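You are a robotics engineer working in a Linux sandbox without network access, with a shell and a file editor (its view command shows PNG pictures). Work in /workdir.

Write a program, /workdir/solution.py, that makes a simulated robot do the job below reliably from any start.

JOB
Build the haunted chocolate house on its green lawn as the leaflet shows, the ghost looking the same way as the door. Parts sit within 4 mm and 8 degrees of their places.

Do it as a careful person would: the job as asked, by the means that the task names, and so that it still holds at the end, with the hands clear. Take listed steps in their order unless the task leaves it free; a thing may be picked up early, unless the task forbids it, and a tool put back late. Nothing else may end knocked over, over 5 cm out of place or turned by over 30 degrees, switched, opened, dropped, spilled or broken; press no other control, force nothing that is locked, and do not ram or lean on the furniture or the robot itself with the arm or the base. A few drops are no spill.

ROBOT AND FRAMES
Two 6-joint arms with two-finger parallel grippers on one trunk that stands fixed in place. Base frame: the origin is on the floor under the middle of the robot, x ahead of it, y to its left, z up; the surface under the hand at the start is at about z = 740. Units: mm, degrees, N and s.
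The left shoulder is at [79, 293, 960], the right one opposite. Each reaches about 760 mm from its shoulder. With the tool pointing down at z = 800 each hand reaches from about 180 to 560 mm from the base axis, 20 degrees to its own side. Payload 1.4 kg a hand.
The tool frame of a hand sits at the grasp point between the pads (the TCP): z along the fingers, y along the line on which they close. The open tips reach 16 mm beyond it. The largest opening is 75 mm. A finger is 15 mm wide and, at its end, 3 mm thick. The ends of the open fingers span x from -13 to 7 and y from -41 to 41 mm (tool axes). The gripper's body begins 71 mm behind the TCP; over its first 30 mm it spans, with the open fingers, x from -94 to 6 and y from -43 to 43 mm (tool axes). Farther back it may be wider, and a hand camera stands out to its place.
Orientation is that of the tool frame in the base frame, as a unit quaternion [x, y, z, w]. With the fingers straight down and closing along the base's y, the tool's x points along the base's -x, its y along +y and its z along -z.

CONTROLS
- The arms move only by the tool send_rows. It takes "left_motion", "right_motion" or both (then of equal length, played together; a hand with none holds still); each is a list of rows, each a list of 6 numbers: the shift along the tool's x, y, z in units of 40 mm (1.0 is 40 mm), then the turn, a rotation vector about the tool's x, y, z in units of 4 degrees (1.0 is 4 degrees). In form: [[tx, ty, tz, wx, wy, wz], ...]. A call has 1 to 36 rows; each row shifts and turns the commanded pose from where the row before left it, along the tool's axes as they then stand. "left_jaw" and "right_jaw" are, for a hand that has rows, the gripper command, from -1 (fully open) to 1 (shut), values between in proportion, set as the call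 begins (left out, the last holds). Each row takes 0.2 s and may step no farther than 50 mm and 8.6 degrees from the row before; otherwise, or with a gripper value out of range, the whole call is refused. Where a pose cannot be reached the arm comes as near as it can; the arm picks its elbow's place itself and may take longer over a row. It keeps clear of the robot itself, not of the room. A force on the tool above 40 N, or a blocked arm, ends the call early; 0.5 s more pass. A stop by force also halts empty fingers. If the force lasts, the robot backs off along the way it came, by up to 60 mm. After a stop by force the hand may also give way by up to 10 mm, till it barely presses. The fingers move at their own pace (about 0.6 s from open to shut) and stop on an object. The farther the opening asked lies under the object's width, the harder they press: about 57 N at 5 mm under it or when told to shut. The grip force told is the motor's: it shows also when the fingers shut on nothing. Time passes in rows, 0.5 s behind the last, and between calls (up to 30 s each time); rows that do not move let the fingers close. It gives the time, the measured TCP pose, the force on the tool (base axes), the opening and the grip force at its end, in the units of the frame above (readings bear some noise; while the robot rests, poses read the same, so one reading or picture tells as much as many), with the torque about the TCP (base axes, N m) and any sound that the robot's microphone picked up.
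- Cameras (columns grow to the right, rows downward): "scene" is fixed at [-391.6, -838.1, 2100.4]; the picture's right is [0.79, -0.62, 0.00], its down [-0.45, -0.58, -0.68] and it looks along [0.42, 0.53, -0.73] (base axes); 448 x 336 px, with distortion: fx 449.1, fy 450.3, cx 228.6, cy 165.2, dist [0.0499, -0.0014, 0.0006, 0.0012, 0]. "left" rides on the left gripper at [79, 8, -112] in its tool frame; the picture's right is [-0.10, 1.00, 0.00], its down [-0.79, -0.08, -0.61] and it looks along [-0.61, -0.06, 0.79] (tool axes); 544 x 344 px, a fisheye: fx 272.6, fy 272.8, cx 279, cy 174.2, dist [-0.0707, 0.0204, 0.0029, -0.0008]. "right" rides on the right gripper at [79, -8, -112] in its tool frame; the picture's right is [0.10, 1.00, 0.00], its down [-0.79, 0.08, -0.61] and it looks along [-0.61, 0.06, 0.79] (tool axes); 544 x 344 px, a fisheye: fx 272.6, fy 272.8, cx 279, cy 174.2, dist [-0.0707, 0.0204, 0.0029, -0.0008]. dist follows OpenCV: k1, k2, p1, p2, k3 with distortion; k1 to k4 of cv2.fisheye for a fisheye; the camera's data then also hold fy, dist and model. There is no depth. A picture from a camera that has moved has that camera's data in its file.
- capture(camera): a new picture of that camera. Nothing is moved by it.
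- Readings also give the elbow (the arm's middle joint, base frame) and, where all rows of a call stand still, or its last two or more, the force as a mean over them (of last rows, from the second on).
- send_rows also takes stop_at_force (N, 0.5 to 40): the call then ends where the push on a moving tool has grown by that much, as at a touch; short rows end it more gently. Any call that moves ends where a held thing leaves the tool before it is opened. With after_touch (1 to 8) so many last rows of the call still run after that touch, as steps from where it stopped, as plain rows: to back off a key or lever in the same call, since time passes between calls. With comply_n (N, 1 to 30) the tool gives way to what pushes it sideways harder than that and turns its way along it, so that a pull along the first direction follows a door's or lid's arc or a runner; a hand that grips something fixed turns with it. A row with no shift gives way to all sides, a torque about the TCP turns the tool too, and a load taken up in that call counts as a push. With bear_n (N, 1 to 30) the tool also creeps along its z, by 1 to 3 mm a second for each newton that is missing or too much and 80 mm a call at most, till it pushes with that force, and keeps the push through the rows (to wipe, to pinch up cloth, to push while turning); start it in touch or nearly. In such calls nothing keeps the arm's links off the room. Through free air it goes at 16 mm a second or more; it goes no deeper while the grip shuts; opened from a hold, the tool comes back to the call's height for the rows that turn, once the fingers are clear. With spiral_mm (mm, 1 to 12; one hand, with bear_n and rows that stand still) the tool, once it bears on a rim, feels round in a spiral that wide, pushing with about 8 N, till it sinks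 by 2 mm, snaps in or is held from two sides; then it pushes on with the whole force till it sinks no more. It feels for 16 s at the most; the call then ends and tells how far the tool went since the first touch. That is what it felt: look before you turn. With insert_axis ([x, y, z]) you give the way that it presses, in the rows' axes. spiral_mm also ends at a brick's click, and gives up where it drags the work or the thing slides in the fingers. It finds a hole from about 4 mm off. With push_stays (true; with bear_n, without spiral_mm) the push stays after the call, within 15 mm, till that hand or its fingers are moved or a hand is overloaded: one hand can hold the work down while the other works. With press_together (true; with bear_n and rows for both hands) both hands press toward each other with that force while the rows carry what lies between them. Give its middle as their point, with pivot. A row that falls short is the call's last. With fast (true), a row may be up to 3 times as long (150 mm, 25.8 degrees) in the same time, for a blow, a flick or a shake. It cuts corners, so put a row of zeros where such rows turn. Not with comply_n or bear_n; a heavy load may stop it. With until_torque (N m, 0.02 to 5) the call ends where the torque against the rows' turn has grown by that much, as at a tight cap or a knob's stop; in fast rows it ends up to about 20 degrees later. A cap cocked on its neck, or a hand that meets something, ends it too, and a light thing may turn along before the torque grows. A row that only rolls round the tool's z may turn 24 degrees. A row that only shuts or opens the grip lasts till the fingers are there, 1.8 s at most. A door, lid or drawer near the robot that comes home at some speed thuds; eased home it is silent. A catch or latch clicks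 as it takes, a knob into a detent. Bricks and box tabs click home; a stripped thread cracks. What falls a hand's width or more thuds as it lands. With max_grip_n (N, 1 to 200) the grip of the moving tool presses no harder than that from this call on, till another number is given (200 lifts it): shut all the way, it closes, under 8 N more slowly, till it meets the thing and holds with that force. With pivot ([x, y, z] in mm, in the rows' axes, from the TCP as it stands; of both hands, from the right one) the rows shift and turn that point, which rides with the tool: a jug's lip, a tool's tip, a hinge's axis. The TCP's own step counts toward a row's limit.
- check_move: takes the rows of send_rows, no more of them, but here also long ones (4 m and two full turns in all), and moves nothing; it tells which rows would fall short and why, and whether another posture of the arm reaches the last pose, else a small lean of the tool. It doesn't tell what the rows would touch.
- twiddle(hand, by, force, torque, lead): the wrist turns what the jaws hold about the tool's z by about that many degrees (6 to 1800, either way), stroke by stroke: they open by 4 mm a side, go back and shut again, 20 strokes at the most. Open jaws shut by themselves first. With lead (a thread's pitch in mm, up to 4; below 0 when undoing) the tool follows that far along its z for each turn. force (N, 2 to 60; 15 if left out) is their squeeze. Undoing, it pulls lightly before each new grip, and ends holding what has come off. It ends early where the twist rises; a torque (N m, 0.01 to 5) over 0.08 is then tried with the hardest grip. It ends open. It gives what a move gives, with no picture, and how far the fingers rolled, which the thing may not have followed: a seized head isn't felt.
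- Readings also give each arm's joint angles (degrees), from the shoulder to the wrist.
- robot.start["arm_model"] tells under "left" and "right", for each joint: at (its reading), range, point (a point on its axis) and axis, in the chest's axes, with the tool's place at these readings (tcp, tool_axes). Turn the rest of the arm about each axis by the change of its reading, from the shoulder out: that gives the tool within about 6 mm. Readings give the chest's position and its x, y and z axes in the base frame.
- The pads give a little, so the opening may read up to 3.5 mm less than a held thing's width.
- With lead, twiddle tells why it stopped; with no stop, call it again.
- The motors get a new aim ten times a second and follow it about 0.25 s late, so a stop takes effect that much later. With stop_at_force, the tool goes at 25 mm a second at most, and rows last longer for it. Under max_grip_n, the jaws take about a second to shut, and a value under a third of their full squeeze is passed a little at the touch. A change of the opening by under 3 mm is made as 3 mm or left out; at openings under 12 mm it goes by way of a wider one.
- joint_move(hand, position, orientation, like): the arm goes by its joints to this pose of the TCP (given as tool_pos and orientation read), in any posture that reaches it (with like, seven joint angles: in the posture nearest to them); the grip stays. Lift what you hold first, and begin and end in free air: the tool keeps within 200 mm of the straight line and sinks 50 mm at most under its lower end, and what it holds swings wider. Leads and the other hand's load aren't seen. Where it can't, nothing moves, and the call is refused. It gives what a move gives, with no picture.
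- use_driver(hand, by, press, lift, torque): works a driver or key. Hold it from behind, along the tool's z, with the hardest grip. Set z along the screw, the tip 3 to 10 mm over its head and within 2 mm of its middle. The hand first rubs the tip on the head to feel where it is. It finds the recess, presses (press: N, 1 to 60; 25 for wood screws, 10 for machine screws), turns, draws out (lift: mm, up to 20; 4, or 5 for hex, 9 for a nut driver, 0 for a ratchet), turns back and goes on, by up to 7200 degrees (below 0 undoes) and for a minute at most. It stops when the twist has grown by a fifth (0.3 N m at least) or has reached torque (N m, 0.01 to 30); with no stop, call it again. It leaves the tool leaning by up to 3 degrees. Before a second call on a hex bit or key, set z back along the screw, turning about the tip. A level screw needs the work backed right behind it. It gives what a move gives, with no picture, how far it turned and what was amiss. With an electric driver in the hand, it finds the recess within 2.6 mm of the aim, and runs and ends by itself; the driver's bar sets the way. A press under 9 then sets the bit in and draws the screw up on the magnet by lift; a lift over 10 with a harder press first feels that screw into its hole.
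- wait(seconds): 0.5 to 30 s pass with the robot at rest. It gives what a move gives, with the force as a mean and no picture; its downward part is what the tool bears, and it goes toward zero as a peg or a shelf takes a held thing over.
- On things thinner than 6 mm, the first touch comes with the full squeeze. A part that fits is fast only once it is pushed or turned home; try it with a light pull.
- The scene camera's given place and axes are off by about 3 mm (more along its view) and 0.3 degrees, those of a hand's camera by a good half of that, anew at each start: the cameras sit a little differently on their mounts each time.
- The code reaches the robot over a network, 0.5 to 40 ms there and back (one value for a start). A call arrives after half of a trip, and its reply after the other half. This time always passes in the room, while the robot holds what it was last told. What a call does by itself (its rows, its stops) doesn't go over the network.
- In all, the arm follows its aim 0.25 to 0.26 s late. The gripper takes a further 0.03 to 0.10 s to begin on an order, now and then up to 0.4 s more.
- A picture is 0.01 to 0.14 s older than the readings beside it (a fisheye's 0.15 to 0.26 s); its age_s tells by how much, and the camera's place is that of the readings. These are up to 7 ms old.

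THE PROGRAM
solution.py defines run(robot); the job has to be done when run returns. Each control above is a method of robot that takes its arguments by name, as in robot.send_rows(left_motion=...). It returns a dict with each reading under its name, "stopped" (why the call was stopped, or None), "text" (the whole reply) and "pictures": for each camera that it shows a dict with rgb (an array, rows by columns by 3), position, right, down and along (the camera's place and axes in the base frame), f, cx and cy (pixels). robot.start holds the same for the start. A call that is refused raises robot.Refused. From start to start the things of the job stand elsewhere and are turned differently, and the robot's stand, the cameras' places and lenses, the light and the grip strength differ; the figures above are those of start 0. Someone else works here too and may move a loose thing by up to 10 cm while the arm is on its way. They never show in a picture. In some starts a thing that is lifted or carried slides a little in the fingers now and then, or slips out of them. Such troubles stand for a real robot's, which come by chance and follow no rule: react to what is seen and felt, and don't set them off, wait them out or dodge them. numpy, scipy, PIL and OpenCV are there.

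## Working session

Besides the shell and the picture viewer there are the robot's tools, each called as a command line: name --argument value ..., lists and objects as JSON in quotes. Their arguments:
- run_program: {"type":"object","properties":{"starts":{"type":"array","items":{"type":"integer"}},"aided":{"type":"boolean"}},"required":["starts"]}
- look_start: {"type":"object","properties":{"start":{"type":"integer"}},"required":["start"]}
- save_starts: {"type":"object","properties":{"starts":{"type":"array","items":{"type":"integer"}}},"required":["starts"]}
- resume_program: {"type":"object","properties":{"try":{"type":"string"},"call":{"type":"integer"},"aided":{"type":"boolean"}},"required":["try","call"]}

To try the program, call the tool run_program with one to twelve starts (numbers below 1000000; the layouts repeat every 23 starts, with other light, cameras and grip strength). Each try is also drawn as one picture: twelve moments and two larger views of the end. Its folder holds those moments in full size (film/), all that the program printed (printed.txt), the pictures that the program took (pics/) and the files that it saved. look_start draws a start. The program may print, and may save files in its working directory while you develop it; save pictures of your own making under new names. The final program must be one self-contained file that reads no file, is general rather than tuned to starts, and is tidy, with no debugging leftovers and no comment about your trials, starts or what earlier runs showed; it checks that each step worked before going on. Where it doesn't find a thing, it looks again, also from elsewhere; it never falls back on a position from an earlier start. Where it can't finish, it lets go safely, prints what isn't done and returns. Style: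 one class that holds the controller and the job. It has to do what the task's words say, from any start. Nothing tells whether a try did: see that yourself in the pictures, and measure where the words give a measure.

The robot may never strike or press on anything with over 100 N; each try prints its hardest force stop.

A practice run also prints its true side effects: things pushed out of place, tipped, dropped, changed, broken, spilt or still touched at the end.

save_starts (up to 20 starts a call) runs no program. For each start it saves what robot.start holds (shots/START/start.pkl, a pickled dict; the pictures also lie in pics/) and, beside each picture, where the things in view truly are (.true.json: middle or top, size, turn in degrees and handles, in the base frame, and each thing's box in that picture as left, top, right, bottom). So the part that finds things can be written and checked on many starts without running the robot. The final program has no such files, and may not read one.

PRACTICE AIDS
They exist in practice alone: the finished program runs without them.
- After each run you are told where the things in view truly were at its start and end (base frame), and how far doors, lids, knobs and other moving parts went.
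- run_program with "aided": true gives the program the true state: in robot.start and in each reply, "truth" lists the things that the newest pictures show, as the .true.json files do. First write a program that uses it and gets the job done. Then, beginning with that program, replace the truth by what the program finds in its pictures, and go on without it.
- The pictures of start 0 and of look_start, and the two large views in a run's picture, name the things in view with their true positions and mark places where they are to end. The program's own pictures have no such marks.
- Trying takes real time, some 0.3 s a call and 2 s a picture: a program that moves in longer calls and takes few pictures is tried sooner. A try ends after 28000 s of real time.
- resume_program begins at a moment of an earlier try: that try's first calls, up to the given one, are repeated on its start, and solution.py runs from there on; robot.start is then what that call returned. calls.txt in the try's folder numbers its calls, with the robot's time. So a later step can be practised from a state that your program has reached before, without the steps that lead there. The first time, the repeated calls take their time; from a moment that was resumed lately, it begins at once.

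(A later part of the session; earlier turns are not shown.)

```bash
cd /workdir; cat src/p2.py; cat vt.py; cat st1.py
```

```text
# ---------------------------------------------------------------- the job

RACK = (('tombstone', -28, -96), ('tombstone', 28, -96), ('side wall', 0, -48), ('side wall', 0, 0),
        ('door gable', 0, 48), ('moon gable', 0, 96))
LOOSE = ('roof', 'tower', 'spire', 'ghost', 'pumpkin')
ROUND = ('tower', 'spire', 'ghost', 'pumpkin')
WORK_AREA = (170, 800), (-520, 640)
LEAFLET_AREA = (620, 960), (-200, 480)
RESTS = {}
FACE = np.array([(-5.5, -13, 43), (5.5, -13, 43), (0, -14.7, 33)])
FACINGS = np.arange(-180, 180, 2.0)
DRIFT = np.array([1.3, 1.3, 1.8, 0.25, 0.25, 0.22])
OUTLINE_ERROR = np.diag(np.square([0.12, 0.12, 0.12, 0.1, 0.1, 0.1]))


def spread(*deviations):
    return np.diag(np.square(deviations, dtype=float))


class Builder:
    """Finds the parts, moves the arms and builds the house."""

    def __init__(self, robot):
        self.robot = robot
        self.reply = robot.start
        self.frames = []
        self.covariance = np.zeros((0, 0))
        self.arms = {hand: self.add_arm(hand) for hand in SIDE}
        self.things = []
        self.lawn, self.block, self.leaflet = (self.add_thing(kind) for kind in ('lawn', 'block', 'leaflet'))
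        for kind, x, y in RACK:
            self.add_thing(kind, self.block, shift(x, y, 8), spread(0.4, 0.4, 0.1, 0.4, 0.1, 0.3))
        for kind in LOOSE:
            self.add_thing(kind)

    # ------------------------------------------------------------ what is known: a tree of uncertain frames

    def add_frame(self, parent, pose, covariance, **more):
        size = len(self.covariance)
        frame = Record(parent=parent, pose=pose, span=slice(size, size + 6), arm=None)
        vars(frame).update(more)
        self.covariance = np.pad(self.covariance, (0, 6))
        self.covariance[frame.span, frame.span] = covariance
        self.frames.append(frame)
        return frame

    def add_arm(self, hand):
        tool = self.read_tool(hand)
        arm = Record(hand=hand, command=tool, joints=arm_joints(hand, tool), offsets=np.zeros(6), held=None,
                     gap=self.reply[hand + '_finger_gap'], table=np.array([5.0, 0.26, -0.45], np.float32))
        arm.mount = between(tool, self.camera_pose(self.reply['pictures'][hand]))
        arm.base = self.add_frame(None, np.eye(4), spread(7, 5, 5, 0.4, 0.4, 0.3))
        arm.chain = self.add_frame(arm.base, np.eye(4), spread(*[2.2] * 6), arm=arm)
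        arm.flange = self.add_frame(arm.chain, np.eye(4), spread(3, 2.5, 4, 0.5, 0.5, 0.5))
        arm.tool = self.add_frame(arm.flange, np.eye(4), spread(*DRIFT))
        arm.camera = self.add_frame(arm.tool, arm.mount, spread(1, 1, 1.3, 0.15, 0.15, 0.15))
        return arm

    def add_thing(self, kind, parent=None, pose=None, covariance=0.0):
        thing = self.add_frame(parent, pose, covariance, kind=kind, number=len(self.things), shape=MODELS[kind],
                               support=0.0, shown=0, face=np.zeros(len(FACINGS)))
        self.things.append(thing)
        return thing

    def read_tool(self, hand):
        pose = shift(*self.reply[hand + '_tool_pos'])
        pose[:3, :3] = Rotation.from_quat(self.reply[hand + '_orientation']).as_matrix()
        return pose

    @staticmethod
    def camera_pose(picture):
        pose = shift(*picture['position'])
        pose[:3, :3] = Rotation.from_matrix(np.array([picture[k] for k in ('right', 'down', 'along')]).T).as_matrix()
        return pose

    def locate(self, frame):
        """A frame's pose in the room, and the small step in the room's axes that each error gives it."""
        if frame is None:
            return np.eye(4), np.zeros((6, len(self.covariance)))
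        pose, rates = self.locate(frame.parent)
        if frame.arm:
            arm = frame.arm
            *joints, pose = pose @ np.array(arm_frames(arm.hand, arm.joints + arm.offsets))
            rates[:, frame.span] = np.transpose([adjoint(joint)[:, 3 + axis] for joint, axis in zip(joints, JOINT_AXES)])
            rates[:, frame.span] *= joint_signs(arm.hand)
        else:
            pose = pose @ frame.pose
            rates[:, frame.span] = adjoint(pose)
        return pose, rates

    def place(self, frame):
        if frame is None:
            return np.eye(4)
        own = arm_frames(frame.arm.hand, frame.arm.joints + frame.arm.offsets)[-1] if frame.arm else frame.pose
        return self.place(frame.parent) @ own

    def relative(self, base, frame):
        """A frame's pose in another, and the small step in its own axes that each error gives it."""
        (base_pose, base_rates), (pose, rates) = self.locate(base), self.locate(frame)
        return between(base_pose, pose), adjoint(np.linalg.inv(pose)) @ (rates - base_rates)

    def known(self, frame):
        return frame is None or (frame.pose is not None and self.known(frame.parent))

    def family(self, thing):
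        return [thing] + [member for child in self.things if child.parent is thing for member in self.family(child)]

    def correct(self, errors):
        for frame in self.frames:
            if frame.arm:
                frame.arm.offsets = frame.arm.offsets + errors[frame.span]
            elif frame.pose is not None and errors[frame.span].any():
                frame.pose = frame.pose @ as_pose(errors[frame.span])

    def remember(self):
        return ([(frame.parent, frame.pose) for frame in self.frames], [arm.offsets for arm in self.arms.values()],
                self.covariance.copy())

    def restore(self, memory):
        for frame, (parent, pose) in zip(self.frames, memory[0]):
            frame.parent, frame.pose = parent, pose
        for arm, offsets in zip(self.arms.values(), memory[1]):
            arm.offsets = offsets
        self.covariance = memory[2].copy()

    def loosen(self, frame, covariance):
        self.covariance[frame.span, frame.span] += covariance

    def reset(self, frame, parent, pose, covariance):
        frame.parent, frame.pose = parent, pose
        self.covariance[frame.span] = self.covariance[:, frame.span] = 0
        self.loosen(frame, covariance)

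    def hand_over(self, thing, parent):
        """Makes a thing move with another frame from now on."""
        thing.pose, rates = self.relative(parent, thing)
        thing.parent = parent
        change = np.eye(len(self.covariance))
        change[thing.span] = rates
        self.covariance = change @ self.covariance @ change.T

    def follow(self, arm, joints):
        """Takes new joint readings. The part of the arm's error that holds for one posture fades as the arm moves."""
        moved = length(joints - arm.joints)
        kept = np.exp(-moved / 60) * (0.7 + 0.3 * np.exp(-moved))
        arm.joints = joints
        arm.tool.pose = as_pose(kept * as_step(arm.tool.pose))
        self.covariance[arm.tool.span] *= kept
        self.covariance[:, arm.tool.span] *= kept
        self.loosen(arm.tool, spread(*DRIFT) * (1 - kept ** 2))

    # ------------------------------------------------------------ seeing

    def make_view(self, arm, picture):
        self.follow(arm, arm_joints(arm.hand, self.camera_pose(picture) @ np.linalg.inv(arm.mount)))
        rgb = picture['rgb'].astype(np.float32)
        view = Record(arm=arm, joints=arm.joints, lens=picture, rgb=rgb,
                      gripper=model(*[(body, 'black') for body in gripper_bodies(arm.gap, 2.0)]))
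        shade = shades(cv2.GaussianBlur(rgb, (0, 0), 0.8))
        view.table = self.table_shade(view, shade)
        shade -= view.table
        odds = np.stack([likeness(shade, colour) ** 7 / COLOUR_VOLUME[colour] for colour in COLOUR.values()])
        view.odds = odds / (odds.sum(0) + 2.0)
        return view

    def table_shade(self, view, shade):
        """The commonest light wooden shade where the table should show; it gives the picture's exposure and cast."""
        height, width = shade.shape[:2]
        pixels = np.stack(np.meshgrid(np.arange(4, width, 8), np.arange(4, height, 8)), -1).reshape(-1, 2)
        rays, camera = to_rays(view.lens, pixels), self.place(view.arm.camera)
        heading = rays @ camera[:3, :3].T
        spots = camera[:3, 3] + heading * ((TABLE - camera[2, 3]) / np.minimum(heading[:, 2], -0.01))[:, None]
        values = shade[pixels[:, 1], pixels[:, 0]]
        bare = ((np.abs(spots[:, 0] - 450) < 250) & (np.abs(spots[:, 1]) < 650) & (rays[:, 2] > 0.55)
                & np.isinf(self.cast(view, rays)[0]) & (values[:, 1] > 0.05) & (values[:, 2] < -0.25) & (values[:, 0] > 4.3))
        if bare.sum() >= 20:
            values = values[bare]
            alike = length((values[:, None, 1:] - values[:, 1:]) / (0.03, 0.05)) < 1
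            values = values[alike[alike.sum(1).argmax()]]
            view.arm.table = np.r_[np.percentile(values[:, 0], 70), values[:, 1:].mean(0)].astype(np.float32)
        return view.arm.table

    def cast(self, view, rays):
        """The depth, the colour and the number of the thing that each ray meets first (-1: none, or the gripper)."""
        camera = self.place(view.arm.camera)
        depth, _ = first_hits(view.gripper, np.linalg.inv(view.arm.camera.pose), rays)
        colour, owner = np.where(np.isinf(depth), -1, COLOUR['black']), np.full(len(rays), -1)
        for number, thing in enumerate(self.things):
            if self.known(thing):
                reach, piece = first_hits(thing.shape, between(camera, self.place(thing)), rays)
                nearer = reach < depth
                depth[nearer], colour[nearer], owner[nearer] = reach[nearer], thing.shape.colours[piece[nearer]], number
        return depth, colour, owner

    def outline(self, view, things, spacing=4.0):
        """The points where the picture should show a border between two colours on these things."""
        camera, parts = self.place(view.arm.camera), []
        for thing in things:
            pose = between(camera, self.place(thing))
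            points, pixels, normals, piece = contour(thing.shape, pose, view.lens, spacing)
            wall = ((pixels - to_pixels(view.lens, apply(pose, points - [0, 0, 10]))) * normals).sum(1)
            parts.append((np.full(len(points), thing.number), points, pixels, normals, piece, wall,
                          thing.shape.colours[piece], length(apply(pose, points))))
        owner, points, pixels, normals, piece, wall, inner, depth = map(np.concatenate, zip(*parts))
        framed = ((pixels > 5) & (pixels < np.array(view.rgb.shape[1::-1]) - 6)).all(1) & (inner != COLOUR['wood'])
        framed &= length(pixels - (view.lens['cx'], view.lens['cy'])) < 268
        framed &= (inner != COLOUR['hole']) | (wall < 0.3) | (wall > 2.5)  # a sliver of a hole's wall blurs its rim
        line = Record(owner=owner, piece=piece, points=points, pixels=pixels, normals=normals, inner=inner, depth=depth)
        line = self.select(line, framed)
        probes = line.pixels + np.array([-2.0, 0.7, 2.5])[:, None, None] * line.normals
        depth, colour, owner = (values.reshape(3, -1) for values in self.cast(view, to_rays(view.lens, probes.reshape(-1, 2))))
        line.outer = np.where(colour[2] == COLOUR['wood'], -1, colour[2])
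        own = (owner[0] == line.owner) & (colour[0] == line.inner)
        free = ((colour[1:] != line.inner) & ((depth[1:] > line.depth - 3) | (owner[1:] == line.owner))).all(0)
        return self.select(line, own & free & (colour[1] == colour[2]) & (colour[2] != COLOUR['black']))

    @staticmethod
    def select(line, chosen):
        return Record(**{name: values[chosen] for name, values in vars(line).items()})

    def members(self, view, line):
        """For each thing on an outline: the thing, its points' places in the outline, its pose and its error rates."""
        for number in np.unique(line.owner):
            thing = self.things[number]
            yield (thing, line.owner == number, *self.relative(view.arm.camera, thing))

    def align(self, view, line):
        """Searches the likely errors, the most telling first, for those that lay an outline on its colours.

        Returns them with the match (up to 1).
        """
        line = self.select(line, np.unique(np.linspace(0, len(line.owner) - 1, 120).astype(int)))
        rates = np.zeros((len(line.owner), 2, len(self.covariance)))
        for _, own, pose, errors in self.members(view, line):
            rates[own] = pixel_rates(view.lens, pose, line.points[own]) @ errors
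        across = (rates * line.normals[..., None]).sum(1)
        sizes, shapes = np.linalg.eigh(across @ self.covariance @ across.T)
        sizes, shapes = np.sqrt(np.maximum(sizes[:-7:-1], 1e-9)), shapes[:, :-7:-1]
        modes = self.covariance @ across.T @ shapes / sizes
        moves, sizes = rates @ modes, sizes / np.sqrt(len(shapes))
        hollow = line.inner == COLOUR['hole']
        colour, normals = np.where(hollow, line.outer, line.inner), np.where(hollow[:, None], -line.normals, line.normals)
        height, width = view.rgb.shape[:2]

        def match(amounts, apart):
            pixels = line.pixels + np.einsum('pak,nk->npa', moves, amounts)
            total = 0
            for offset in (-apart, -apart / 2, apart / 2, apart):
                column, row = np.moveaxis(np.rint(pixels + offset * normals).astype(int), -1, 0)
                total = total - np.sign(offset) * view.odds[colour, row.clip(0, height - 1), column.clip(0, width - 1)]
            return total.mean(1) / 2 - 0.006 * (amounts ** 2).sum(1)

        amounts = np.zeros(len(sizes))
        rough = float(np.clip(1.5 * sizes[2], 3, 10))
        for pair, apart, span in (([0, 1], rough, 3.3), ([2, 3], rough, 3.0), ([0, 1], 4, 1.0), ([4, 5], 3, 3.0),
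                                  ([2, 3], 3, 1.0), ([0, 1], 3, 0.3)):
            counts = np.minimum(span * sizes[pair] / (apart / 3), 22).astype(int)
            trials = np.tile(amounts, ((2 * counts + 1).prod(), 1))
            trials[:, pair] += list(itertools.product(*(np.linspace(-span, span, 2 * n + 1) * (n > 0) for n in counts)))
            amounts = trials[match(trials, apart).argmax()]
        return modes @ amounts, match(amounts[None], 3)[0]

    def fit(self, view, things):
        """Updates everything with the edges of these things. Returns the share of their outline that was met."""
        for thing in things:
            thing.support, thing.shown = 0.0, 0
        line = self.outline(view, things)
        if len(line.owner) < 10:
            return None
        errors, _ = self.align(view, line)
        self.correct(errors)
        size = len(errors)
        for reach in (6, 3, 2):
            line = self.outline(view, things)
            if len(line.owner) < 10:
                return 0.0
            misses, quality = find_edges(view, line.pixels, line.normals, line.inner, line.outer, reach)
            members = [(thing, own, (pixel_rates(view.lens, pose, line.points[own]) * line.normals[own, :, None]).sum(1), rates)
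                       for thing, own, pose, rates in self.members(view, line)]
            left, change = misses.copy(), np.zeros(size)
            for tolerance in (reach / 2, reach / 3, reach / 5):
                weights = np.where(quality > 0.08, quality, 0) / (1 + (left / tolerance) ** 2) ** 2 / 0.35 ** 2
                information, pull = np.zeros((size, size)), np.zeros(size)
                for _, own, across, rates in members:
                    weighted = across.T * weights[own]
                    damping = np.linalg.inv(np.eye(6) + weighted @ across @ OUTLINE_ERROR)
                    information += rates.T @ damping @ weighted @ across @ rates
                    pull += rates.T @ damping @ weighted @ misses[own]
                after = np.linalg.solve(np.eye(size) + self.covariance @ information, self.covariance)
                change = after @ (pull + information @ errors) - errors
                for _, own, across, rates in members:
                    left[own] = misses[own] - across @ rates @ change
            self.correct(change)
            errors = errors + change
        self.covariance = (after + after.T) / 2
        met = (quality > 0.12) & (np.abs(left) < 1.0)
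        for thing, own, _, _ in members:
            thing.support, thing.shown = met[own].mean(), own.sum()
        view.fits = getattr(view, 'fits', []) + [(line, misses, quality, left)]
        return met.mean()

    def try_fit(self, view, thing, enough=0.5, slack=None):
        """Fits a thing and all that it carries; keeps the result only if enough of the outline is met."""
        memory = self.remember()
        if slack is not None:
            self.loosen(thing, slack)
        support = self.fit(view, self.family(thing))
        if support is None or support < enough:
            self.restore(memory)
        elif thing.kind == 'ghost':
            self.read_face(view, thing)
        return support

    def read_face(self, view, ghost):
        """Adds up, for every way that the ghost may look, how dark the places of its eyes and mouth are."""
        pose = between(self.place(view.arm.camera), self.place(ghost))
        spots = apply(turn(Z, FACINGS), FACE)
        outward = unit(spots * [1, 1, 0]) @ pose[:3, :3].T
        seen = apply(pose, spots)
        depth, _, owner = self.cast(view, unit(seen).reshape(-1, 3))
        facing = -(unit(seen) * outward).sum(-1)
        weight = np.clip(4 * facing - 0.6, 0, 1) * (owner == ghost.number).reshape(facing.shape)
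        bright = cv2.GaussianBlur(shades(view.rgb)[..., 0], (0, 0), max(0.5, 350 / length(pose[:3, 3])))
        above, centre, below = (sample(bright, to_pixels(view.lens, apply(pose, spots + [0, 0, z]))) for z in (5.5, 0, -5.5))
        pixels = to_pixels(view.lens, seen)
        weight *= ((pixels > 5) & (pixels < np.array(bright.shape[::-1]) - 6)).all(-1)
        ghost.face += (weight * (np.clip(np.minimum(above, below) - centre, 0, 0.8) - 0.04)).sum(1)

    def candidates(self, thing, views):
        """Poses on the table at which the thing's colours show in these views, the best first."""
        members = [(member.shape, between(self.place(thing), self.place(member))) for member in self.family(thing)]
        inside = np.vstack([apply(pose, (corners + corners.mean(0)) / 2) for shape, pose in members
                            for corners, colour in shape.pieces[:shape.bodies] if colour != 'wood'])
        corners = np.vstack([apply(pose, shape.corners) for shape, pose in members])
        colours = sorted({colour for shape, _ in members for colour in shape.colours} - {COLOUR['wood']})
        thing.pose = None
        maps = []
        for view in views:
            self.follow(view.arm, view.joints)
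            rows, columns = np.mgrid[1:view.rgb.shape[0]:3, 1:view.rgb.shape[1]:3]
            pixels = np.c_[columns.ravel(), rows.ravel()]
            _, colour, _ = self.cast(view, to_rays(view.lens, pixels))
            bare = ((colour < 0) & (length(pixels - (view.lens['cx'], view.lens['cy'])) < 268)).reshape(rows.shape)
            odds = cv2.blur(view.odds[colours].sum(0), (3, 3))[rows, columns]
            maps.append((np.linalg.inv(self.place(view.arm.camera)), view.lens, np.pad(np.dstack([odds * bare, bare]),
                                                                                       ((1, 1), (1, 1), (0, 0)))))
        found = []
        for rest in RESTS.get(thing.kind, [np.eye(4)]):
            inner, outer = apply(rest, inside), apply(rest, corners)
            inner = inner[np.linspace(0, len(inner) - 1, 16).astype(int)]
            around = turn(Z, np.arange(0, 360, 30))[:, :3, 0]
            outer = outer[(outer @ around.T).argmax(0)]
            outer = outer * [1, 1, 0] + [0, 0, inner[:, 2].mean()] + around * (8 + 0.2 * (outer * around).sum(1))[:, None]
            stride = 0.22 * np.ptp(outer[:, :2], axis=0).min() if thing.kind in ROUND else 0.12 * np.ptp(outer[:, :2], axis=0).min()
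            area = LEAFLET_AREA if thing is self.leaflet else WORK_AREA
            grid = np.stack(np.meshgrid(np.arange(*area[0], stride), np.arange(*area[1], stride), TABLE), -1).reshape(-1, 3)
            for yaw in self.yaws(thing, rest, 30):
                points = (grid[:, None] + apply(turn(Z, yaw), np.vstack([inner, outer]))).astype(np.float32)
                total = sum(sample(image.astype(np.float32), (to_pixels(lens, apply(camera.astype(np.float32), points)) + 2) / 3)
                            for camera, lens, image in maps)
                within, without = total[:, :len(inner)].sum(1), total[:, len(inner):].sum(1)
                score = within[:, 0] / (within[:, 1] + 0.3 * len(inner)) - without[:, 0] / (without[:, 1] + 1)
                found += [(score[k], shift(*grid[k]) @ turn(Z, yaw), rest, stride) for k in np.argsort(-score)[:40]]
        best = []
        for score, stand, rest, stride in sorted(found, key=lambda entry: -entry[0]):
            if score > 0.08 and all(length((stand - other)[:3, 3]) > 3 * stride or rest is not other_rest
                                    for other, other_rest, _ in best):
                best.append((stand, rest, stride))
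        return best[:4]

    def yaws(self, thing, rest, step):
        if thing is self.leaflet:
            return np.arange(-120, -59, step)
        upright = rest[2, 2] > 0.99
        return np.arange(0, 1 if thing.kind in ROUND and upright else 180 if thing.kind == 'roof' and upright else 360, step)

    def suppose(self, thing, stand, rest, stride):
        """Puts a thing on the table in the mind, about a stride from where it may be."""
        spin = 0 if thing.kind in ROUND and rest[2, 2] > 0.99 else 7
        carry = adjoint(np.linalg.inv(rest))
        self.reset(thing, None, stand @ rest, carry @ spread(stride, stride, 0.3, 0.1, 0.1, spin) @ carry.T)
        thing.face = np.zeros(len(FACINGS))

    def seek(self, thing, views):
        """Finds a thing on the table in these views. It stays unknown unless its outline is met well."""
        thing.parent, thing.pose = None, np.eye(4)
        guesses = self.candidates(thing, views)
        blank, best = self.remember(), (0.0, None, None)
        for stand, rest, stride in guesses:
            self.suppose(thing, stand, rest, stride)
            sizes = []
            for view in views:
                self.follow(view.arm, view.joints)
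                sizes.append(len(self.outline(view, self.family(thing)).owner))
            ranked = [views[k] for k in np.argsort(sizes)[::-1] if sizes[k] >= 12]
            if not ranked:
                continue
            self.follow(ranked[0].arm, ranked[0].joints)
            matches = []
            for yaw in self.yaws(thing, rest, 15):
                self.suppose(thing, shift(*stand[:3, 3]) @ turn(Z, yaw), rest, stride)
                line = self.outline(ranked[0], self.family(thing), spacing=7.0)
                if len(line.owner) >= 6:
                    errors, match = self.align(ranked[0], line)
                    matches.append((match, thing.pose @ as_pose(errors[thing.span] * [1, 1, 0, 0, 0, 1]) if rest[2, 2] > 0.99
                                    else thing.pose))
            for _, pose in sorted(matches, key=lambda entry: -entry[0])[:3]:
                self.suppose(thing, pose @ np.linalg.inv(rest), rest, stride)
                met = shown = 0
                for view in ranked[:5]:
                    self.follow(view.arm, view.joints)
                    support = self.try_fit(view, thing, 0.55)
                    count = sum(member.shown for member in self.family(thing))
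                    met, shown = met + (support or 0) * count, shown + count
                if met / (shown + 8) > best[0]:
                    best = met / (shown + 8), self.remember(), thing.face
                self.restore(blank)
            self.restore(blank)
            if best[0] > 0.7:
                break
        thing.trust = best[0]
        if best[0] > 0.5:
            self.restore(best[1])
            thing.face = best[2]
        else:
            self.restore(blank)
        for arm in self.arms.values():
            self.follow(arm, arm_joints(arm.hand, self.read_tool(arm.hand)))
        return thing.pose is not None
# offline vision test helpers
import pickle,sys,time,json
for f in ('p1','p2'): exec(open(f'src/{f}.py').read())
from montage import mont
from truth import truth
np.set_printoptions(precision=2,suppress=True,linewidth=200)
NAMES={'chocolate lawn':'lawn','slotted block':'block','purple roof':'roof','round tower':'tower','purple spire':'spire','chocolate ghost':'ghost','chocolate pumpkin':'pumpkin','leaflet':'leaflet'}
def tpose(t): return shift(t['centre'][0],t['centre'][1],t['foot_top_z'][0])@turn(Z,t['yaw'])
def seed(b,T,sd=1.0):
    for t in T:
        k=NAMES.get(t['name'])
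        for th in b.things:
            if th.kind==k: b.reset(th,None,tpose(t),spread(sd,sd,.2,.1,.1,sd))
def draw(view,scale=2,label=''):
    im=cv2.resize((255*(view.rgb[:,:,::-1]/255.)**.75).astype(np.uint8),None,fx=scale,fy=scale,interpolation=cv2.INTER_CUBIC)
    for line,m,q,left in getattr(view,'fits',[]):
        for u,n,mm,qq,l in zip(line.pixels,line.normals,m,q,left):
            p=((u+(mm-l)*n+.5)*scale-.5)
            c=(0,255,0) if qq>.12 and abs(l)<1 else (0,255,255) if qq>.12 else (0,0,255)
            cv2.circle(im,(int(round(p[0]*4)),int(round(p[1]*4))),4,c,-1,cv2.LINE_AA,2)
    cv2.putText(im,str(label),(5,20),0,.7,(0,255,255),2)
    return im
def absorb(b,view):
    o=[]
    for th in b.things:
        if th.parent is None and th.pose is not None:
            mem=b.remember();s=b.fit(view,b.family(th))
            if s is None: continue
            o.append('%s %.2f/%d'%(th.kind,s,sum(t.shown for t in b.family(th))))
            if s<.4: b.restore(mem)
    return o
if __name__=='__main__':
    L=pickle.load(open('runs/006_start19/log.pkl','rb'))
    b=Builder(Record(start=pickle.load(open('shots/19/start.pkl','rb'))));seed(b,truth(19))
    ims=[]
    for i,l in enumerate(L[:45]):
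        t0=time.time();arm=b.arms[l['cam']];arm.gap=l['read'][l['cam']+'_finger_gap']
        v=b.make_view(arm,l['pic']);t1=time.time();o=absorb(b,v)
        print(i,l['cam'],v.table,o,'%.2f %.2f'%(t1-t0,time.time()-t1))
        if i in (0,17,22,30,38,42): ims.append(draw(v,1.5,i))
    cv2.imwrite('v/m.png',mont(ims,2))
    for a in b.arms.values(): print(a.offsets,as_step(a.base.pose),as_step(a.flange.pose),as_step(between(a.mount,a.camera.pose)))
    for th in b.things: print(th.kind,as_step(th.pose) if th.pose is not None else None)
    b=Builder(Record(start=pickle.load(open('shots/19/start.pkl','rb'))));seed(b,truth(19));ims=[]
    for i,l in enumerate(L[:45]):
        arm=b.arms[l['cam']];v=b.make_view(arm,l['pic']);o=absorb(b,v)
        if i in (0,30,38,22): ims.append(draw(v,4,i)[{0:0,30:50,38:650,22:200}[i]:][:700,{0:850,30:700,38:700,22:500}[i]:][:,:800])
    cv2.imwrite('v/m.png',mont(ims,2))
exec(open('vt.py').read().split("if __name__")[0])
for s in map(int,sys.argv[1:]):
    st=pickle.load(open(f'shots/{s}/start.pkl','rb'));T={NAMES.get(t['name']):t for t in truth(s)}
    b=Builder(Record(start=st));t0=time.time()
    views=[b.make_view(b.arms[h],st['pictures'][h]) for h in SIDE];o=''
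    for k in ('lawn','block','roof','leaflet','tower','spire','pumpkin','ghost'):
        th=[t for t in b.things if t.kind==k][0];b.seek(th,views)
    for k in ('lawn','block','roof','leaflet','tower','spire','pumpkin','ghost'):
        th=[t for t in b.things if t.kind==k][0]
        o+='%s %.2f '%(k[:4],th.trust)
        if th.pose is None: o+='--      '
        elif k in T:
            e=as_step(between(tpose(T[k]),th.pose))
            if k=='ghost': e[5]+=FACINGS[th.face.argmax()];o+='f%.1f '%th.face.max()
            o+='%3.0f%4.0f '%(length(e[:2]),0 if k in ROUND and k!='ghost' else (e[5]+90)%180-90 if k=='roof' else (e[5]+180)%360-180)
        else: o+='?       '
        o+='| '
    print('%2d'%s,o,'%.0fs'%(time.time()-t0),flush=True)
```

```bash
cd /workdir; cat truth.py; python3 truth.py; cat reach.py; cat fake.py; cat base.py; cat mk.sh; cat montage.py; ls runs runs/*; cat solution.py
```

```text
import json,glob,pickle
def truth(s):
    out=[]
    for c in ('scene','left','right'):
        for t in json.load(open(f'shots/{s}/pics/000_{c}.true.json'))['things']:
            if not any(o['name']==t['name'] and o['centre']==t['centre'] for o in out): out.append(t)
    return out
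if __name__=='__main__':
  names=set()
  for s in range(23):
    T=truth(s)
    d=pickle.load(open(f'shots/{s}/start.pkl','rb'))
    l=f'{s:2d} '
    for n in ('chocolate lawn','slotted block','purple roof','round tower','purple spire','chocolate ghost','chocolate pumpkin'):
        t=[t for t in T if t['name']==n]
        l+= n.split()[1][:4]+(' %4d %4d %4d | '%(*t[0]['centre'][:2],t[0]['yaw']) if t else ' -- | ')
    print(l, T[0]['foot_top_z'], d['left_tool_pos'],d['right_tool_pos'])
    for t in T: names.add((t['name'],tuple(t['size']),tuple(t['foot_top_z'])))
  for n in sorted(names): print(n)
 0 lawn  433  119 -121 | bloc  411  413 -111 | roof  495 -170  -90 | towe  276 -230  180 | spir  487 -298  147 | ghos  315  -90  -75 | pump  599 -119  -41 |  [740.0, 756.0] [349.4, 185.0, 958.2] [323.6, -84.6, 958.5]
 1 lawn  509   31  -24 | bloc  560  291  -95 | roof  641 -258  -81 | towe  438 -219   85 | spir  476 -368   88 | ghos  618 -398 -123 | pump  373 -308 -140 |  [740.0, 756.0] [269.0, 448.9, 1013.1] [249.5, -470.8, 1013.7]
 2 lawn  461  221   -1 | bloc  444  469  -62 | roof  448 -196  -85 | towe  544    9  -52 | spir  284 -206   41 | ghos  323  -12   73 | pump  256  294  -29 |  [740.0, 756.0] [367.5, 276.3, 958.5] [274.1, -12.3, 958.3]
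 3 lawn  436  110 -103 | bloc  471  386  -97 | roof  646  -33  -87 | towe  351 -203  -11 | spir  638  110  101 | ghos  450 -334   75 | pump  543 -275 -124 |  [740.0, 756.0] [234.4, 496.0, 988.0] [262.5, -75.4, 982.3]
 4 lawn  413  122   87 | bloc  408  395  -78 | roof  446 -252  -98 | towe  374 -127   63 | spir  259   11   29 | ghos  211  226   -9 | pump  287  -85  117 |  [740.0, 756.0] [305.2, 134.2, 998.6] [259.6, -84.5, 993.8]
 5 lawn  551  160    1 | bloc -- | roof  581  -30   -5 | towe  361  -51 -122 | spir  358 -157 -109 | ghos  511 -162   69 | pump  409  333 -140 |  [740.0, 756.0] [212.3, 511.8, 992.9] [272.6, -17.6, 989.7]
 6 lawn  504  167 -112 | bloc  458  460 -116 | roof  612 -106  -10 | towe  383 -208 -131 | spir  297   -2  -16 | ghos  412  -41  -87 | pump  299 -108  160 |  [740.0, 756.0] [224.0, 505.0, 990.8] [271.8, -28.0, 958.8]
 7 lawn  524  207  176 | bloc  473  420  -95 | roof  619  -49 -109 | towe  480 -112 -126 | spir  566 -317 -154 | ghos  432   12 -113 | pump  423 -295   93 |  [740.0, 756.0] [364.3, 282.4, 958.3] [266.7, -64.8, 990.8]
 8 lawn  497  182  -26 | bloc  479  469  -74 | roof  489  -72   81 | towe  624  -36 -171 | spir  351  -70  177 | ghos  346 -230  119 | pump  506 -198   51 |  [740.0, 756.0] [212.7, 514.3, 997.4] [270.1, -39.1, 958.7]
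 9 lawn  418   98  -93 | bloc  440  348  -83 | roof  472 -254   14 | towe  342 -177  -23 | spir  453  -91  166 | ghos  267  -49  135 | pump  535  -89  116 |  [740.0, 756.0] [299.4, 149.0, 1014.3] [356.0, -171.5, 957.6]
10 lawn  404   48 -163 | bloc  346  340  -64 | roof  525 -323   49 | towe  302 -203   64 | spir  252 -362 -151 | ghos  398 -160  141 | pump  342 -373  132 |  [740.0, 756.0] [318.6, 98.6, 958.4] [352.1, -179.7, 958.3]
11 lawn  541  132  103 | bloc  566  409 -105 | roof  607 -231 -100 | towe  500 -407   11 | spir  472 -150  139 | ghos  407 -258 -157 | pump  398  -74 -116 |  [740.0, 756.0] [258.6, 464.1, 958.1] [261.9, -459.8, 957.0]
12 lawn  432  210   96 | bloc  451  513 -107 | roof  561  -23  178 | towe  548 -180  138 | spir  383 -167   11 | ghos  351    6   77 | pump  408  -80  128 |  [740.0, 756.0] [309.5, 245.5, 958.3] [273.5, -16.1, 958.3]
13 lawn  563  252 -177 | bloc  546  477 -104 | roof  621  -31  103 | towe  555 -276  146 | spir  410  -57 -160 | ghos  458 -184 -177 | pump  391   46  -87 |  [740.0, 756.0] [367.3, 239.4, 958.6] [271.1, -34.9, 992.3]
14 lawn  497  115   99 | bloc  487  390  -87 | roof  518 -165  -89 | towe  513 -376  130 | spir  373  -95  169 | ghos  339   -2  170 | pump  400 -180 -100 |  [740.0, 756.0] [256.3, 463.2, 1018.1] [303.3, -140.5, 958.5]
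15 lawn  428  184  176 | bloc  398  431  -98 | roof  499 -105 -172 | towe  329   20  155 | spir  653 -178 -122 | ghos  377 -102 -114 | pump  266  -78   44 |  [740.0, 756.0] [195.9, 522.0, 957.6] [303.2, -386.4, 955.8]
16 lawn  485   50 -175 | bloc  556  347 -120 | roof  620 -168   81 | towe  440 -162 -172 | spir  415 -317   14 | ghos  681   23 -167 | pump  525 -291   90 |  [740.0, 756.0] [313.5, 538.1, 958.2] [323.1, -83.3, 958.6]
17 lawn  563  106  175 | bloc  489  310  -86 | roof  728 -306 -101 | towe  476 -163 -144 | spir  352    8  167 | ghos  393 -191  -54 | pump  407  -64  -73 |  [740.0, 756.0] [258.2, 461.0, 1010.0] [356.2, -171.5, 958.4]
18 lawn  418  149  173 | bloc  483  391  -63 | roof  557 -290  166 | towe  406 -285 -116 | spir  570 -135  142 | ghos  294  -27   69 | pump  296 -102   30 |  [740.0, 756.0] [313.8, 113.8, 990.6] [321.5, -92.3, 958.3]
19 lawn  455   56  -84 | bloc  445  288  -89 | roof  494 -213  163 | towe  311 -317  119 | spir  276  -82  -31 | ghos  383 -358   94 | pump  292   45  -41 |  [740.0, 756.0] [310.4, 122.4, 991.7] [296.9, -152.5, 990.7]
20 lawn  449   64   -8 | bloc  418  332  -69 | roof  475 -253 -152 | towe  327 -362 -107 | spir  385 -111 -153 | ghos  288 -115   87 | pump  238  121  -60 |  [740.0, 756.0] [320.5, 96.2, 958.4] [344.3, -192.8, 958.4]
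21 lawn  544  170   -3 | bloc  512  403  -85 | roof  618 -101  -34 | towe  397 -365  -87 | spir  479 -142  112 | ghos  527   23 -113 | pump  700 -259  -53 |  [740.0, 756.0] [370.3, 223.5, 958.6] [273.8, -440.9, 1000.9]
22 lawn  476   77  108 | bloc  339  393 -100 | roof  500 -211  -92 | towe  377 -242  120 | spir  258  -60  -24 | ghos  290  274 -167 | pump  247   14 -115 |  [740.0, 756.0] [299.5, 149.7, 987.0] [302.2, -140.4, 1015.9]
('chocolate ghost', (34.0, 34.0, 58.0), (740.0, 798.0))
('chocolate lawn', (280.0, 200.0, 16.0), (740.0, 756.0))
('chocolate pumpkin', (40.0, 40.0, 46.0), (740.0, 786.0))
('door gable', (110.0, 11.0, 118.0), (748.0, 866.0))
('leaflet', (420.0, 193.0, 265.0), (740.0, 1005.0))
('moon gable', (110.0, 8.0, 118.0), (748.0, 866.0))
('purple roof', (136.0, 112.0, 92.0), (740.0, 832.0))
('purple spire', (46.0, 46.0, 65.0), (740.0, 805.0))
('round tower', (40.0, 40.0, 118.0), (740.0, 858.0))
('side wall', (72.0, 8.0, 64.0), (748.0, 812.0))
('slotted block', (130.0, 230.0, 18.0), (740.0, 758.0))
('tombstone', (30.0, 8.0, 44.0), (748.0, 792.0))
from kin import *
from truth import truth
import itertools
def okq(h,T,m=2):
    q=ik(h,T); return q is not None and (q>LO+m).all() and (q<HI-m).all() and q[2]>22
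slots={'side wall':[(-76,22,90),(26,22,90)],'moon gable':[(-25,63,0)],'door gable':[(-25,-19,0)],'tombstone':[(-96,-60,0),(-54,-60,0)],'purple roof':[(-25,22,0)],'round tower':[(80,32,0)],'purple spire':[(80,32,0)],'chocolate ghost':[(88,-48,0)],'chocolate pumpkin':[(28,-56,0)]}
gz={'side wall':48,'moon gable':98,'door gable':98,'tombstone':30,'purple roof':80,'round tower':100,'purple spire':15,'chocolate ghost':30,'chocolate pumpkin':25}
for s in range(23):
    T=truth(s);lw=[t for t in T if t['name']=='chocolate lawn'][0];Tl=pose(rz(lw['yaw']),lw['centre'][:2]+[740]);out=''
    for n in slots:
      for t in [t for t in T if t['name']==n][:1]:
        A=pose(rz(t['yaw']),t['centre'][:2]+[t['foot_top_z'][0]])
        res=[]
        for x,y,a in slots[n]:
            z={'purple roof':70,'purple spire':115}.get(n,6)
            syms=[0] if n in('door gable','chocolate ghost','moon gable') else [0,180] if n in('side wall','tombstone','purple roof') else range(0,360,15)
            ys=[0,180] if 'gable' in n or n=='side wall' else [0,90,180,270] if n in('tombstone','purple roof') else range(0,360,15)
            best={}
            pk=set();pl=set()
            for h in SIDE:
                for lean in sorted(range(-60,61,5),key=abs):
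                    Gs=[pose(rz(y_)@ry(lean)@DOWN,[0,0,gz[n]]) for y_ in ys]
                    up=pose(np.eye(3),[0,0,25])
                    P=[okq(h,A@G) and okq(h,up@A@G) for G in Gs]
                    B=Tl@pose(rz(a),[x,y,z]);Q=[okq(h,B@G) and okq(h,up@B@G) for G in Gs]
                    if any(P): pk.add(h[0])
                    if any(Q): pl.add(h[0])
                    if (any(P) and any(Q)) if len(syms)>2 else any(P[i] and Q[(i+(len(ys)//2 if sy else 0))%len(ys)] for i in range(len(ys)) for sy in syms):
                        best[h]=lean;break
            res.append(min(((abs(v),k[0]+str(v)) for k,v in best.items()))[1] if best else '['+''.join(sorted(pk))+'>'+''.join(sorted(pl))+']')
        out+=f'{n.split()[-1 if "gable" not in n else 0][:4]} '+'%-8s'%','.join(res)+' '
    print('%2d'%s,out)
import pickle,numpy as np,sys
from kin import *
from truth import truth
class Fake:
    def __init__(s,st):
        s.start=pickle.load(open(f'shots/{st}/start.pkl','rb'));s.start['truth']=truth(st);s.d=dict(s.start)
        s.T={h:pose(Rot.from_quat(s.d[h+'_orientation']).as_matrix(),s.d[h+'_tool_pos']) for h in SIDE}
    def send_rows(s,**k):
        for h in SIDE:
            for r in k.get(h+'_motion',[]):
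                r=np.array(r,float);s.T[h]=s.T[h]@pose(Rot.from_rotvec(np.radians(r[3:]*4)).as_matrix(),r[:3]*40)
                q=ik(h,s.T[h])
                if q is None or (q<LO).any() or (q>HI).any(): print('BAD',h,q,s.T[h][:3,3])
            s.d[h+'_tool_pos']=s.T[h][:3,3];s.d[h+'_orientation']=Rot.from_matrix(s.T[h][:3,:3]).as_quat()
        return dict(s.d)
    def capture(s,camera): return s.start
    def wait(s,seconds): return dict(s.d)
if __name__=='__main__':
    import solution; solution.run(Fake(int(sys.argv[1])))
import pickle
class Base:
    def __init__(s,robot):
        s.r=robot; s.last=robot.start; s.log=[]
        s.cmd={h:s.meas(h) for h in SIDE}
    def meas(s,h,d=None):
        d=d or s.last
        return pose(Rot.from_quat(d[h+'_orientation']).as_matrix(),d[h+'_tool_pos'])
    def rows(s,A,B,step=35,ang=7):
        rv=Rot.from_matrix(A[:3,:3].T@B[:3,:3]).as_rotvec()
        n=max(1,int(np.ceil(max(np.linalg.norm(B[:3,3]-A[:3,3])/step,np.degrees(np.linalg.norm(rv))/ang))))
        out=[];prev=A
        for i in range(1,n+1):
            T=pose(A[:3,:3]@Rot.from_rotvec(rv*i/n).as_matrix(),A[:3,3]+(B[:3,3]-A[:3,3])*i/n)
            D=inv(prev)@T; prev=T
            out.append([float(x) for x in list(D[:3,3]/40)+list(np.degrees(Rot.from_matrix(D[:3,:3]).as_rotvec())/4)])
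        return out
    def go(s,h,T,step=35,**kw):
        q=ik(h,T)
        print('goal q',None if q is None else np.round(q))
        rows=s.rows(s.cmd[h],T,step)
        for i in range(0,len(rows),36):
            s.last=s.r.send_rows(**{h+'_motion':rows[i:i+36]},**kw)
        s.cmd[h]=T
        M=s.meas(h)
        print(h,'t',s.last['t'],'goal',np.round(T[:3,3],1),'err',np.round(M[:3,3]-T[:3,3],1),np.round(np.degrees(Rot.from_matrix(M[:3,:3]@T[:3,:3].T).as_rotvec()),1),'F',s.last[h+'_contact_force'],s.last['stopped'],list(s.last.get('pictures',{})))
    def cap(s,c):
        s.last2=s.r.capture(camera=c); s.log.append(s.last2); return s.last2
    def save(s):
        pickle.dump(s.log,open('log.pkl','wb'))
    def goj(s,h,T,**kw):
        qa,qb=ik(h,s.cmd[h]),ik(h,T)
        n=1
        while True:
            Ts=[fk(h,qa+(qb-qa)*i/n) for i in range(n+1)]
            D=[inv(a)@b for a,b in zip(Ts,Ts[1:])]
            rows=[[float(x) for x in list(d[:3,3]/40)+list(np.degrees(Rot.from_matrix(d[:3,:3]).as_rotvec())/4)] for d in D]
            a=np.array(rows)
            if np.linalg.norm(a[:,:3],axis=1).max()<0.9 and np.linalg.norm(a[:,3:],axis=1).max()<2: break
            n+=1
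        rows+=[[0.]*6]
        for i in range(0,len(rows),36):
            s.last=s.r.send_rows(**{h+'_motion':rows[i:i+36]},**kw)
        s.cmd[h]=T
        M=s.meas(h)
        print(h,'t',s.last['t'],'q',np.round(qb),'dq',np.round(np.delete(s.last[h+'_joint angles'],2)-qb,1),'err',np.round(M[:3,3]-T[:3,3],1),'F',s.last[h+'_contact_force'],s.last['stopped'])
        if np.linalg.norm(M[:3,3]-T[:3,3])>15: print(s.last['text'][:300]); s.cmd[h]=M
    def shot(s,c):
        r=s.r.capture(camera=c)
        s.log.append(dict(cam=c,pic=r['pictures'][c],read={k:v for k,v in s.last.items() if k not in('pictures',)},cmd=dict(s.cmd),truth=r.get('truth')))
def ok(h,T,m=4):
    q=ik(h,T)
    return q is not None and (q>LO+m).all() and (q<HI-m).all() and q[2]>25
CAMT={'left':pose(np.array([[-0.097,0.9953,-0.001],[-0.787,-0.0775,-0.612],[-0.609,-0.0586,0.791]]).T,[78.5,8,-112.7]),'right':pose(np.array([[0.097,0.9953,0],[-0.787,0.0775,-0.612],[-0.609,0.0586,0.791]]).T,[78.5,-8,-112.7])}
def view(h,target,rng,dist=(170,300),zmin=890,tilt=45):
    for i in range(20000):
        R=rz(rng.uniform(-180,180))@ry(rng.uniform(-tilt,30))@rx(rng.uniform(-20,20))@DOWN
        d=np.array([rng.uniform(-0.15,0.15),rng.uniform(-0.35,-0.15),1]);d*=rng.uniform(*dist)/np.linalg.norm(d)
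        p=np.array(target)-R@(CAMT[h]@[*d,1])[:3]
        T=pose(R,p)
        if p[2]>zmin and (T@CAMT[h])[2,3]>zmin+30 and ok(h,T) and p[0]<600 and p[0]>200 and (T@CAMT[h])[0,3]<600: return T
#!/bin/bash
cat kin.py | sed '/^if __name__/,$d' > solution.py; cat base.py >> solution.py; cat $1 >> solution.py
import sys,pickle,numpy as np,cv2
def mont(ims,cols,scale=1):
    ims=[cv2.resize(i,None,fx=scale,fy=scale,interpolation=cv2.INTER_CUBIC) for i in ims]
    h=max(i.shape[0] for i in ims);w=max(i.shape[1] for i in ims)
    rows=(len(ims)+cols-1)//cols
    o=np.zeros((rows*h,cols*w,3),np.uint8)
    for k,i in enumerate(ims):
        o[k//cols*h:k//cols*h+i.shape[0],k%cols*w:k%cols*w+i.shape[1]]=i
    return o
if __name__=='__main__':
    for name,r in (('a',range(0,12)),('b',range(12,23))):
        ims=[]
        for s in r:
            try: d=pickle.load(open(f'shots/{s}/start.pkl','rb'))
            except Exception as e: print(e);continue
            im=d['pictures']['scene']['rgb'][:,:,::-1].copy()
            cv2.putText(im,str(s),(5,20),0,0.7,(0,255,255),2)
            ims.append(im)
        if ims: cv2.imwrite(f'v/scene_{name}.png',mont(ims,4))
runs:
002_start1
004_start2
005_start2
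006_start19
007_start19
008_start19
009_start10
009_start3
009_start9

runs/002_start1:
pics

runs/004_start2:
calls.txt
film
film.png
log.pkl
pics
printed.txt
solution.py

runs/005_start2:
calls.txt
film
film.png
log.pkl
pics
printed.txt
solution.py

runs/006_start19:
calls.txt
film
film.png
log.pkl
pics
printed.txt
solution.py

runs/007_start19:
calls.txt
film
film.png
log.pkl
pics
printed.txt
solution.py

runs/008_start19:
calls.txt
film
film.png
log.pkl
pics
printed.txt
solution.py

runs/009_start10:
calls.txt
film
film.png
fr.pkl
pics
printed.txt
solution.py

runs/009_start3:
calls.txt
film
film.png
fr.pkl
pics
printed.txt
solution.py

runs/009_start9:
calls.txt
film
film.png
fr.pkl
pics
printed.txt
solution.py
import numpy as np
from scipy.spatial.transform import Rotation as Rot
SIDE={'left':1.0,'right':-1.0}
def rx(a): c,s=np.cos(np.radians(a)),np.sin(np.radians(a)); return np.array([[1,0,0],[0,c,-s],[0,s,c]])
def ry(a): c,s=np.cos(np.radians(a)),np.sin(np.radians(a)); return np.array([[c,0,s],[0,1,0],[-s,0,c]])
def rz(a): c,s=np.cos(np.radians(a)),np.sin(np.radians(a)); return np.array([[c,-s,0],[s,c,0],[0,0,1]])
def pose(R=np.eye(3),p=(0,0,0)):
    T=np.eye(4);T[:3,:3]=R;T[:3,3]=p;return T
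def inv(T):
    return pose(T[:3,:3].T,-T[:3,:3].T@T[:3,3])
DOWN=np.diag([-1.,1,-1])
LO=np.array([-148,-88,2,-88,2,-118.]);HI=np.array([173,118,175,88,178,118.])
def fk(hand,q,links=False):
    s=SIDE[hand]
    R=rz(-s*q[0]);p=np.array([60,300*s,960.])+R@[20,0,0];P=[p]
    R=R@ry(q[1]);p=p+R@[0,0,264];P.append(p)
    R=R@ry(q[2]-90);p=p+R@[245,0,60];P.append(p)
    R=R@ry(q[3]-90);p=p+R@[0,0,-74];P.append(p)
    R=R@rx(s*(q[4]-90))@rz(s*q[5])
    p=p+R@[-44,0,-166.3]
    T=pose(R@DOWN,p)
    return (T,P) if links else T
def ik(hand,T):
    s=SIDE[hand]
    R=T[:3,:3]@DOWN
    w=T[:3,3]-R@[-44,0,-166.3]-[60,300*s,960.]
    az=np.degrees(np.arctan2(w[1],w[0]))
    M=rz(-az)@R
    side=np.degrees(np.arcsin(np.clip(-M[1,2],-1,1)))
    pitch=np.degrees(np.arctan2(M[0,2],M[2,2]))
    roll=np.degrees(np.arctan2(M[1,0],M[1,1]))
    r=np.hypot(w[0],w[1])-20+74*np.sin(np.radians(pitch)); z=w[2]+74*np.cos(np.radians(pitch))
    d=np.hypot(r,z);a,b=264.,np.hypot(245,60)
    if d>=a+b or d<20: return None
    q2=np.degrees(np.arctan2(r,z)-np.arccos((a*a+d*d-b*b)/(2*a*d)))
    bend=np.degrees(np.arccos((d*d-a*a-b*b)/(2*a*b)))
    q3=bend+np.degrees(np.arctan2(60,245))
    return np.array([-s*az,q2,q3,pitch-q2-(q3-90)+90,90+s*side,s*roll])
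import pickle
class Base:
    def __init__(s,robot):
        s.r=robot; s.last=robot.start; s.log=[]
        s.cmd={h:s.meas(h) for h in SIDE}
    def meas(s,h,d=None):
        d=d or s.last
        return pose(Rot.from_quat(d[h+'_orientation']).as_matrix(),d[h+'_tool_pos'])
    def rows(s,A,B,step=35,ang=7):
        rv=Rot.from_matrix(A[:3,:3].T@B[:3,:3]).as_rotvec()
        n=max(1,int(np.ceil(max(np.linalg.norm(B[:3,3]-A[:3,3])/step,np.degrees(np.linalg.norm(rv))/ang))))
        out=[];prev=A
        for i in range(1,n+1):
            T=pose(A[:3,:3]@Rot.from_rotvec(rv*i/n).as_matrix(),A[:3,3]+(B[:3,3]-A[:3,3])*i/n)
            D=inv(prev)@T; prev=T
            out.append([float(x) for x in list(D[:3,3]/40)+list(np.degrees(Rot.from_matrix(D[:3,:3]).as_rotvec())/4)])
        return out
    def go(s,h,T,step=35,**kw):
        q=ik(h,T)
        print('goal q',None if q is None else np.round(q))
        rows=s.rows(s.cmd[h],T,step)
        for i in range(0,len(rows),36):
            s.last=s.r.send_rows(**{h+'_motion':rows[i:i+36]},**kw)
        s.cmd[h]=T
        M=s.meas(h)
        print(h,'t',s.last['t'],'goal',np.round(T[:3,3],1),'err',np.round(M[:3,3]-T[:3,3],1),np.round(np.degrees(Rot.from_matrix(M[:3,:3]@T[:3,:3].T).as_rotvec()),1),'F',s.last[h+'_contact_force'],s.last['stopped'],list(s.last.get('pictures',{})))
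    def cap(s,c):
        s.last2=s.r.capture(camera=c); s.log.append(s.last2); return s.last2
    def save(s):
        pickle.dump(s.log,open('log.pkl','wb'))
    def goj(s,h,T,**kw):
        qa,qb=ik(h,s.cmd[h]),ik(h,T)
        n=1
        while True:
            Ts=[fk(h,qa+(qb-qa)*i/n) for i in range(n+1)]
            D=[inv(a)@b for a,b in zip(Ts,Ts[1:])]
            rows=[[float(x) for x in list(d[:3,3]/40)+list(np.degrees(Rot.from_matrix(d[:3,:3]).as_rotvec())/4)] for d in D]
            a=np.array(rows)
            if np.linalg.norm(a[:,:3],axis=1).max()<0.9 and np.linalg.norm(a[:,3:],axis=1).max()<2: break
            n+=1
        rows+=[[0.]*6]
        for i in range(0,len(rows),36):
            s.last=s.r.send_rows(**{h+'_motion':rows[i:i+36]},**kw)
        s.cmd[h]=T
        M=s.meas(h)
        print(h,'t',s.last['t'],'q',np.round(qb),'dq',np.round(np.delete(s.last[h+'_joint angles'],2)-qb,1),'err',np.round(M[:3,3]-T[:3,3],1),'F',s.last[h+'_contact_force'],s.last['stopped'])
        if np.linalg.norm(M[:3,3]-T[:3,3])>15: print(s.last['text'][:300]); s.cmd[h]=M
    def shot(s,c):
        r=s.r.capture(camera=c)
        s.log.append(dict(cam=c,pic=r['pictures'][c],read={k:v for k,v in s.last.items() if k not in('pictures',)},cmd=dict(s.cmd),truth=r.get('truth')))
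def ok(h,T,m=4):
    q=ik(h,T)
    return q is not None and (q>LO+m).all() and (q<HI-m).all() and q[2]>25
CAMT={'left':pose(np.array([[-0.097,0.9953,-0.001],[-0.787,-0.0775,-0.612],[-0.609,-0.0586,0.791]]).T,[78.5,8,-112.7]),'right':pose(np.array([[0.097,0.9953,0],[-0.787,0.0775,-0.612],[-0.609,0.0586,0.791]]).T,[78.5,-8,-112.7])}
def view(h,target,rng,dist=(170,300),zmin=890,tilt=45):
    for i in range(20000):
        R=rz(rng.uniform(-180,180))@ry(rng.uniform(-tilt,30))@rx(rng.uniform(-20,20))@DOWN
        d=np.array([rng.uniform(-0.15,0.15),rng.uniform(-0.35,-0.15),1]);d*=rng.uniform(*dist)/np.linalg.norm(d)
        p=np.array(target)-R@(CAMT[h]@[*d,1])[:3]
        T=pose(R,p)
        if p[2]>zmin and (T@CAMT[h])[2,3]>zmin+30 and ok(h,T) and p[0]<600 and p[0]>200 and (T@CAMT[h])[0,3]<600: return T
def run(robot):
    b=Base(robot);h='left';out=[]
    b.goj('right',pose(rz(-30)@DOWN,[280,-420,1000]))
    T=pose(rz(20)@DOWN,[460,120,890]);b.goj(h,T);q=ik(h,T)
    def step(q1,pad=0):
        T1=fk(h,q1);rows=b.rows(b.cmd[h],T1)+[[0]*6]*pad
        b.last=robot.send_rows(left_motion=rows);b.cmd[h]=T1
        out.append((q1,ik(h,b.meas(h)),np.delete(b.last[h+'_joint angles'],2),T1,b.meas(h),b.last['t']))
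    step(q)
    for d in [1]*8+[-1]*14+[1]*8:
        q=q+.12*d*np.array([1,1,-1,1,1,1]);step(q)
    rng=np.random.default_rng(0)
    for i in range(24):
        q=q+rng.normal(0,.5,6);step(q)
        if i%4==0: step(q,2)
    pickle.dump(out,open('fr.pkl','wb'))
```

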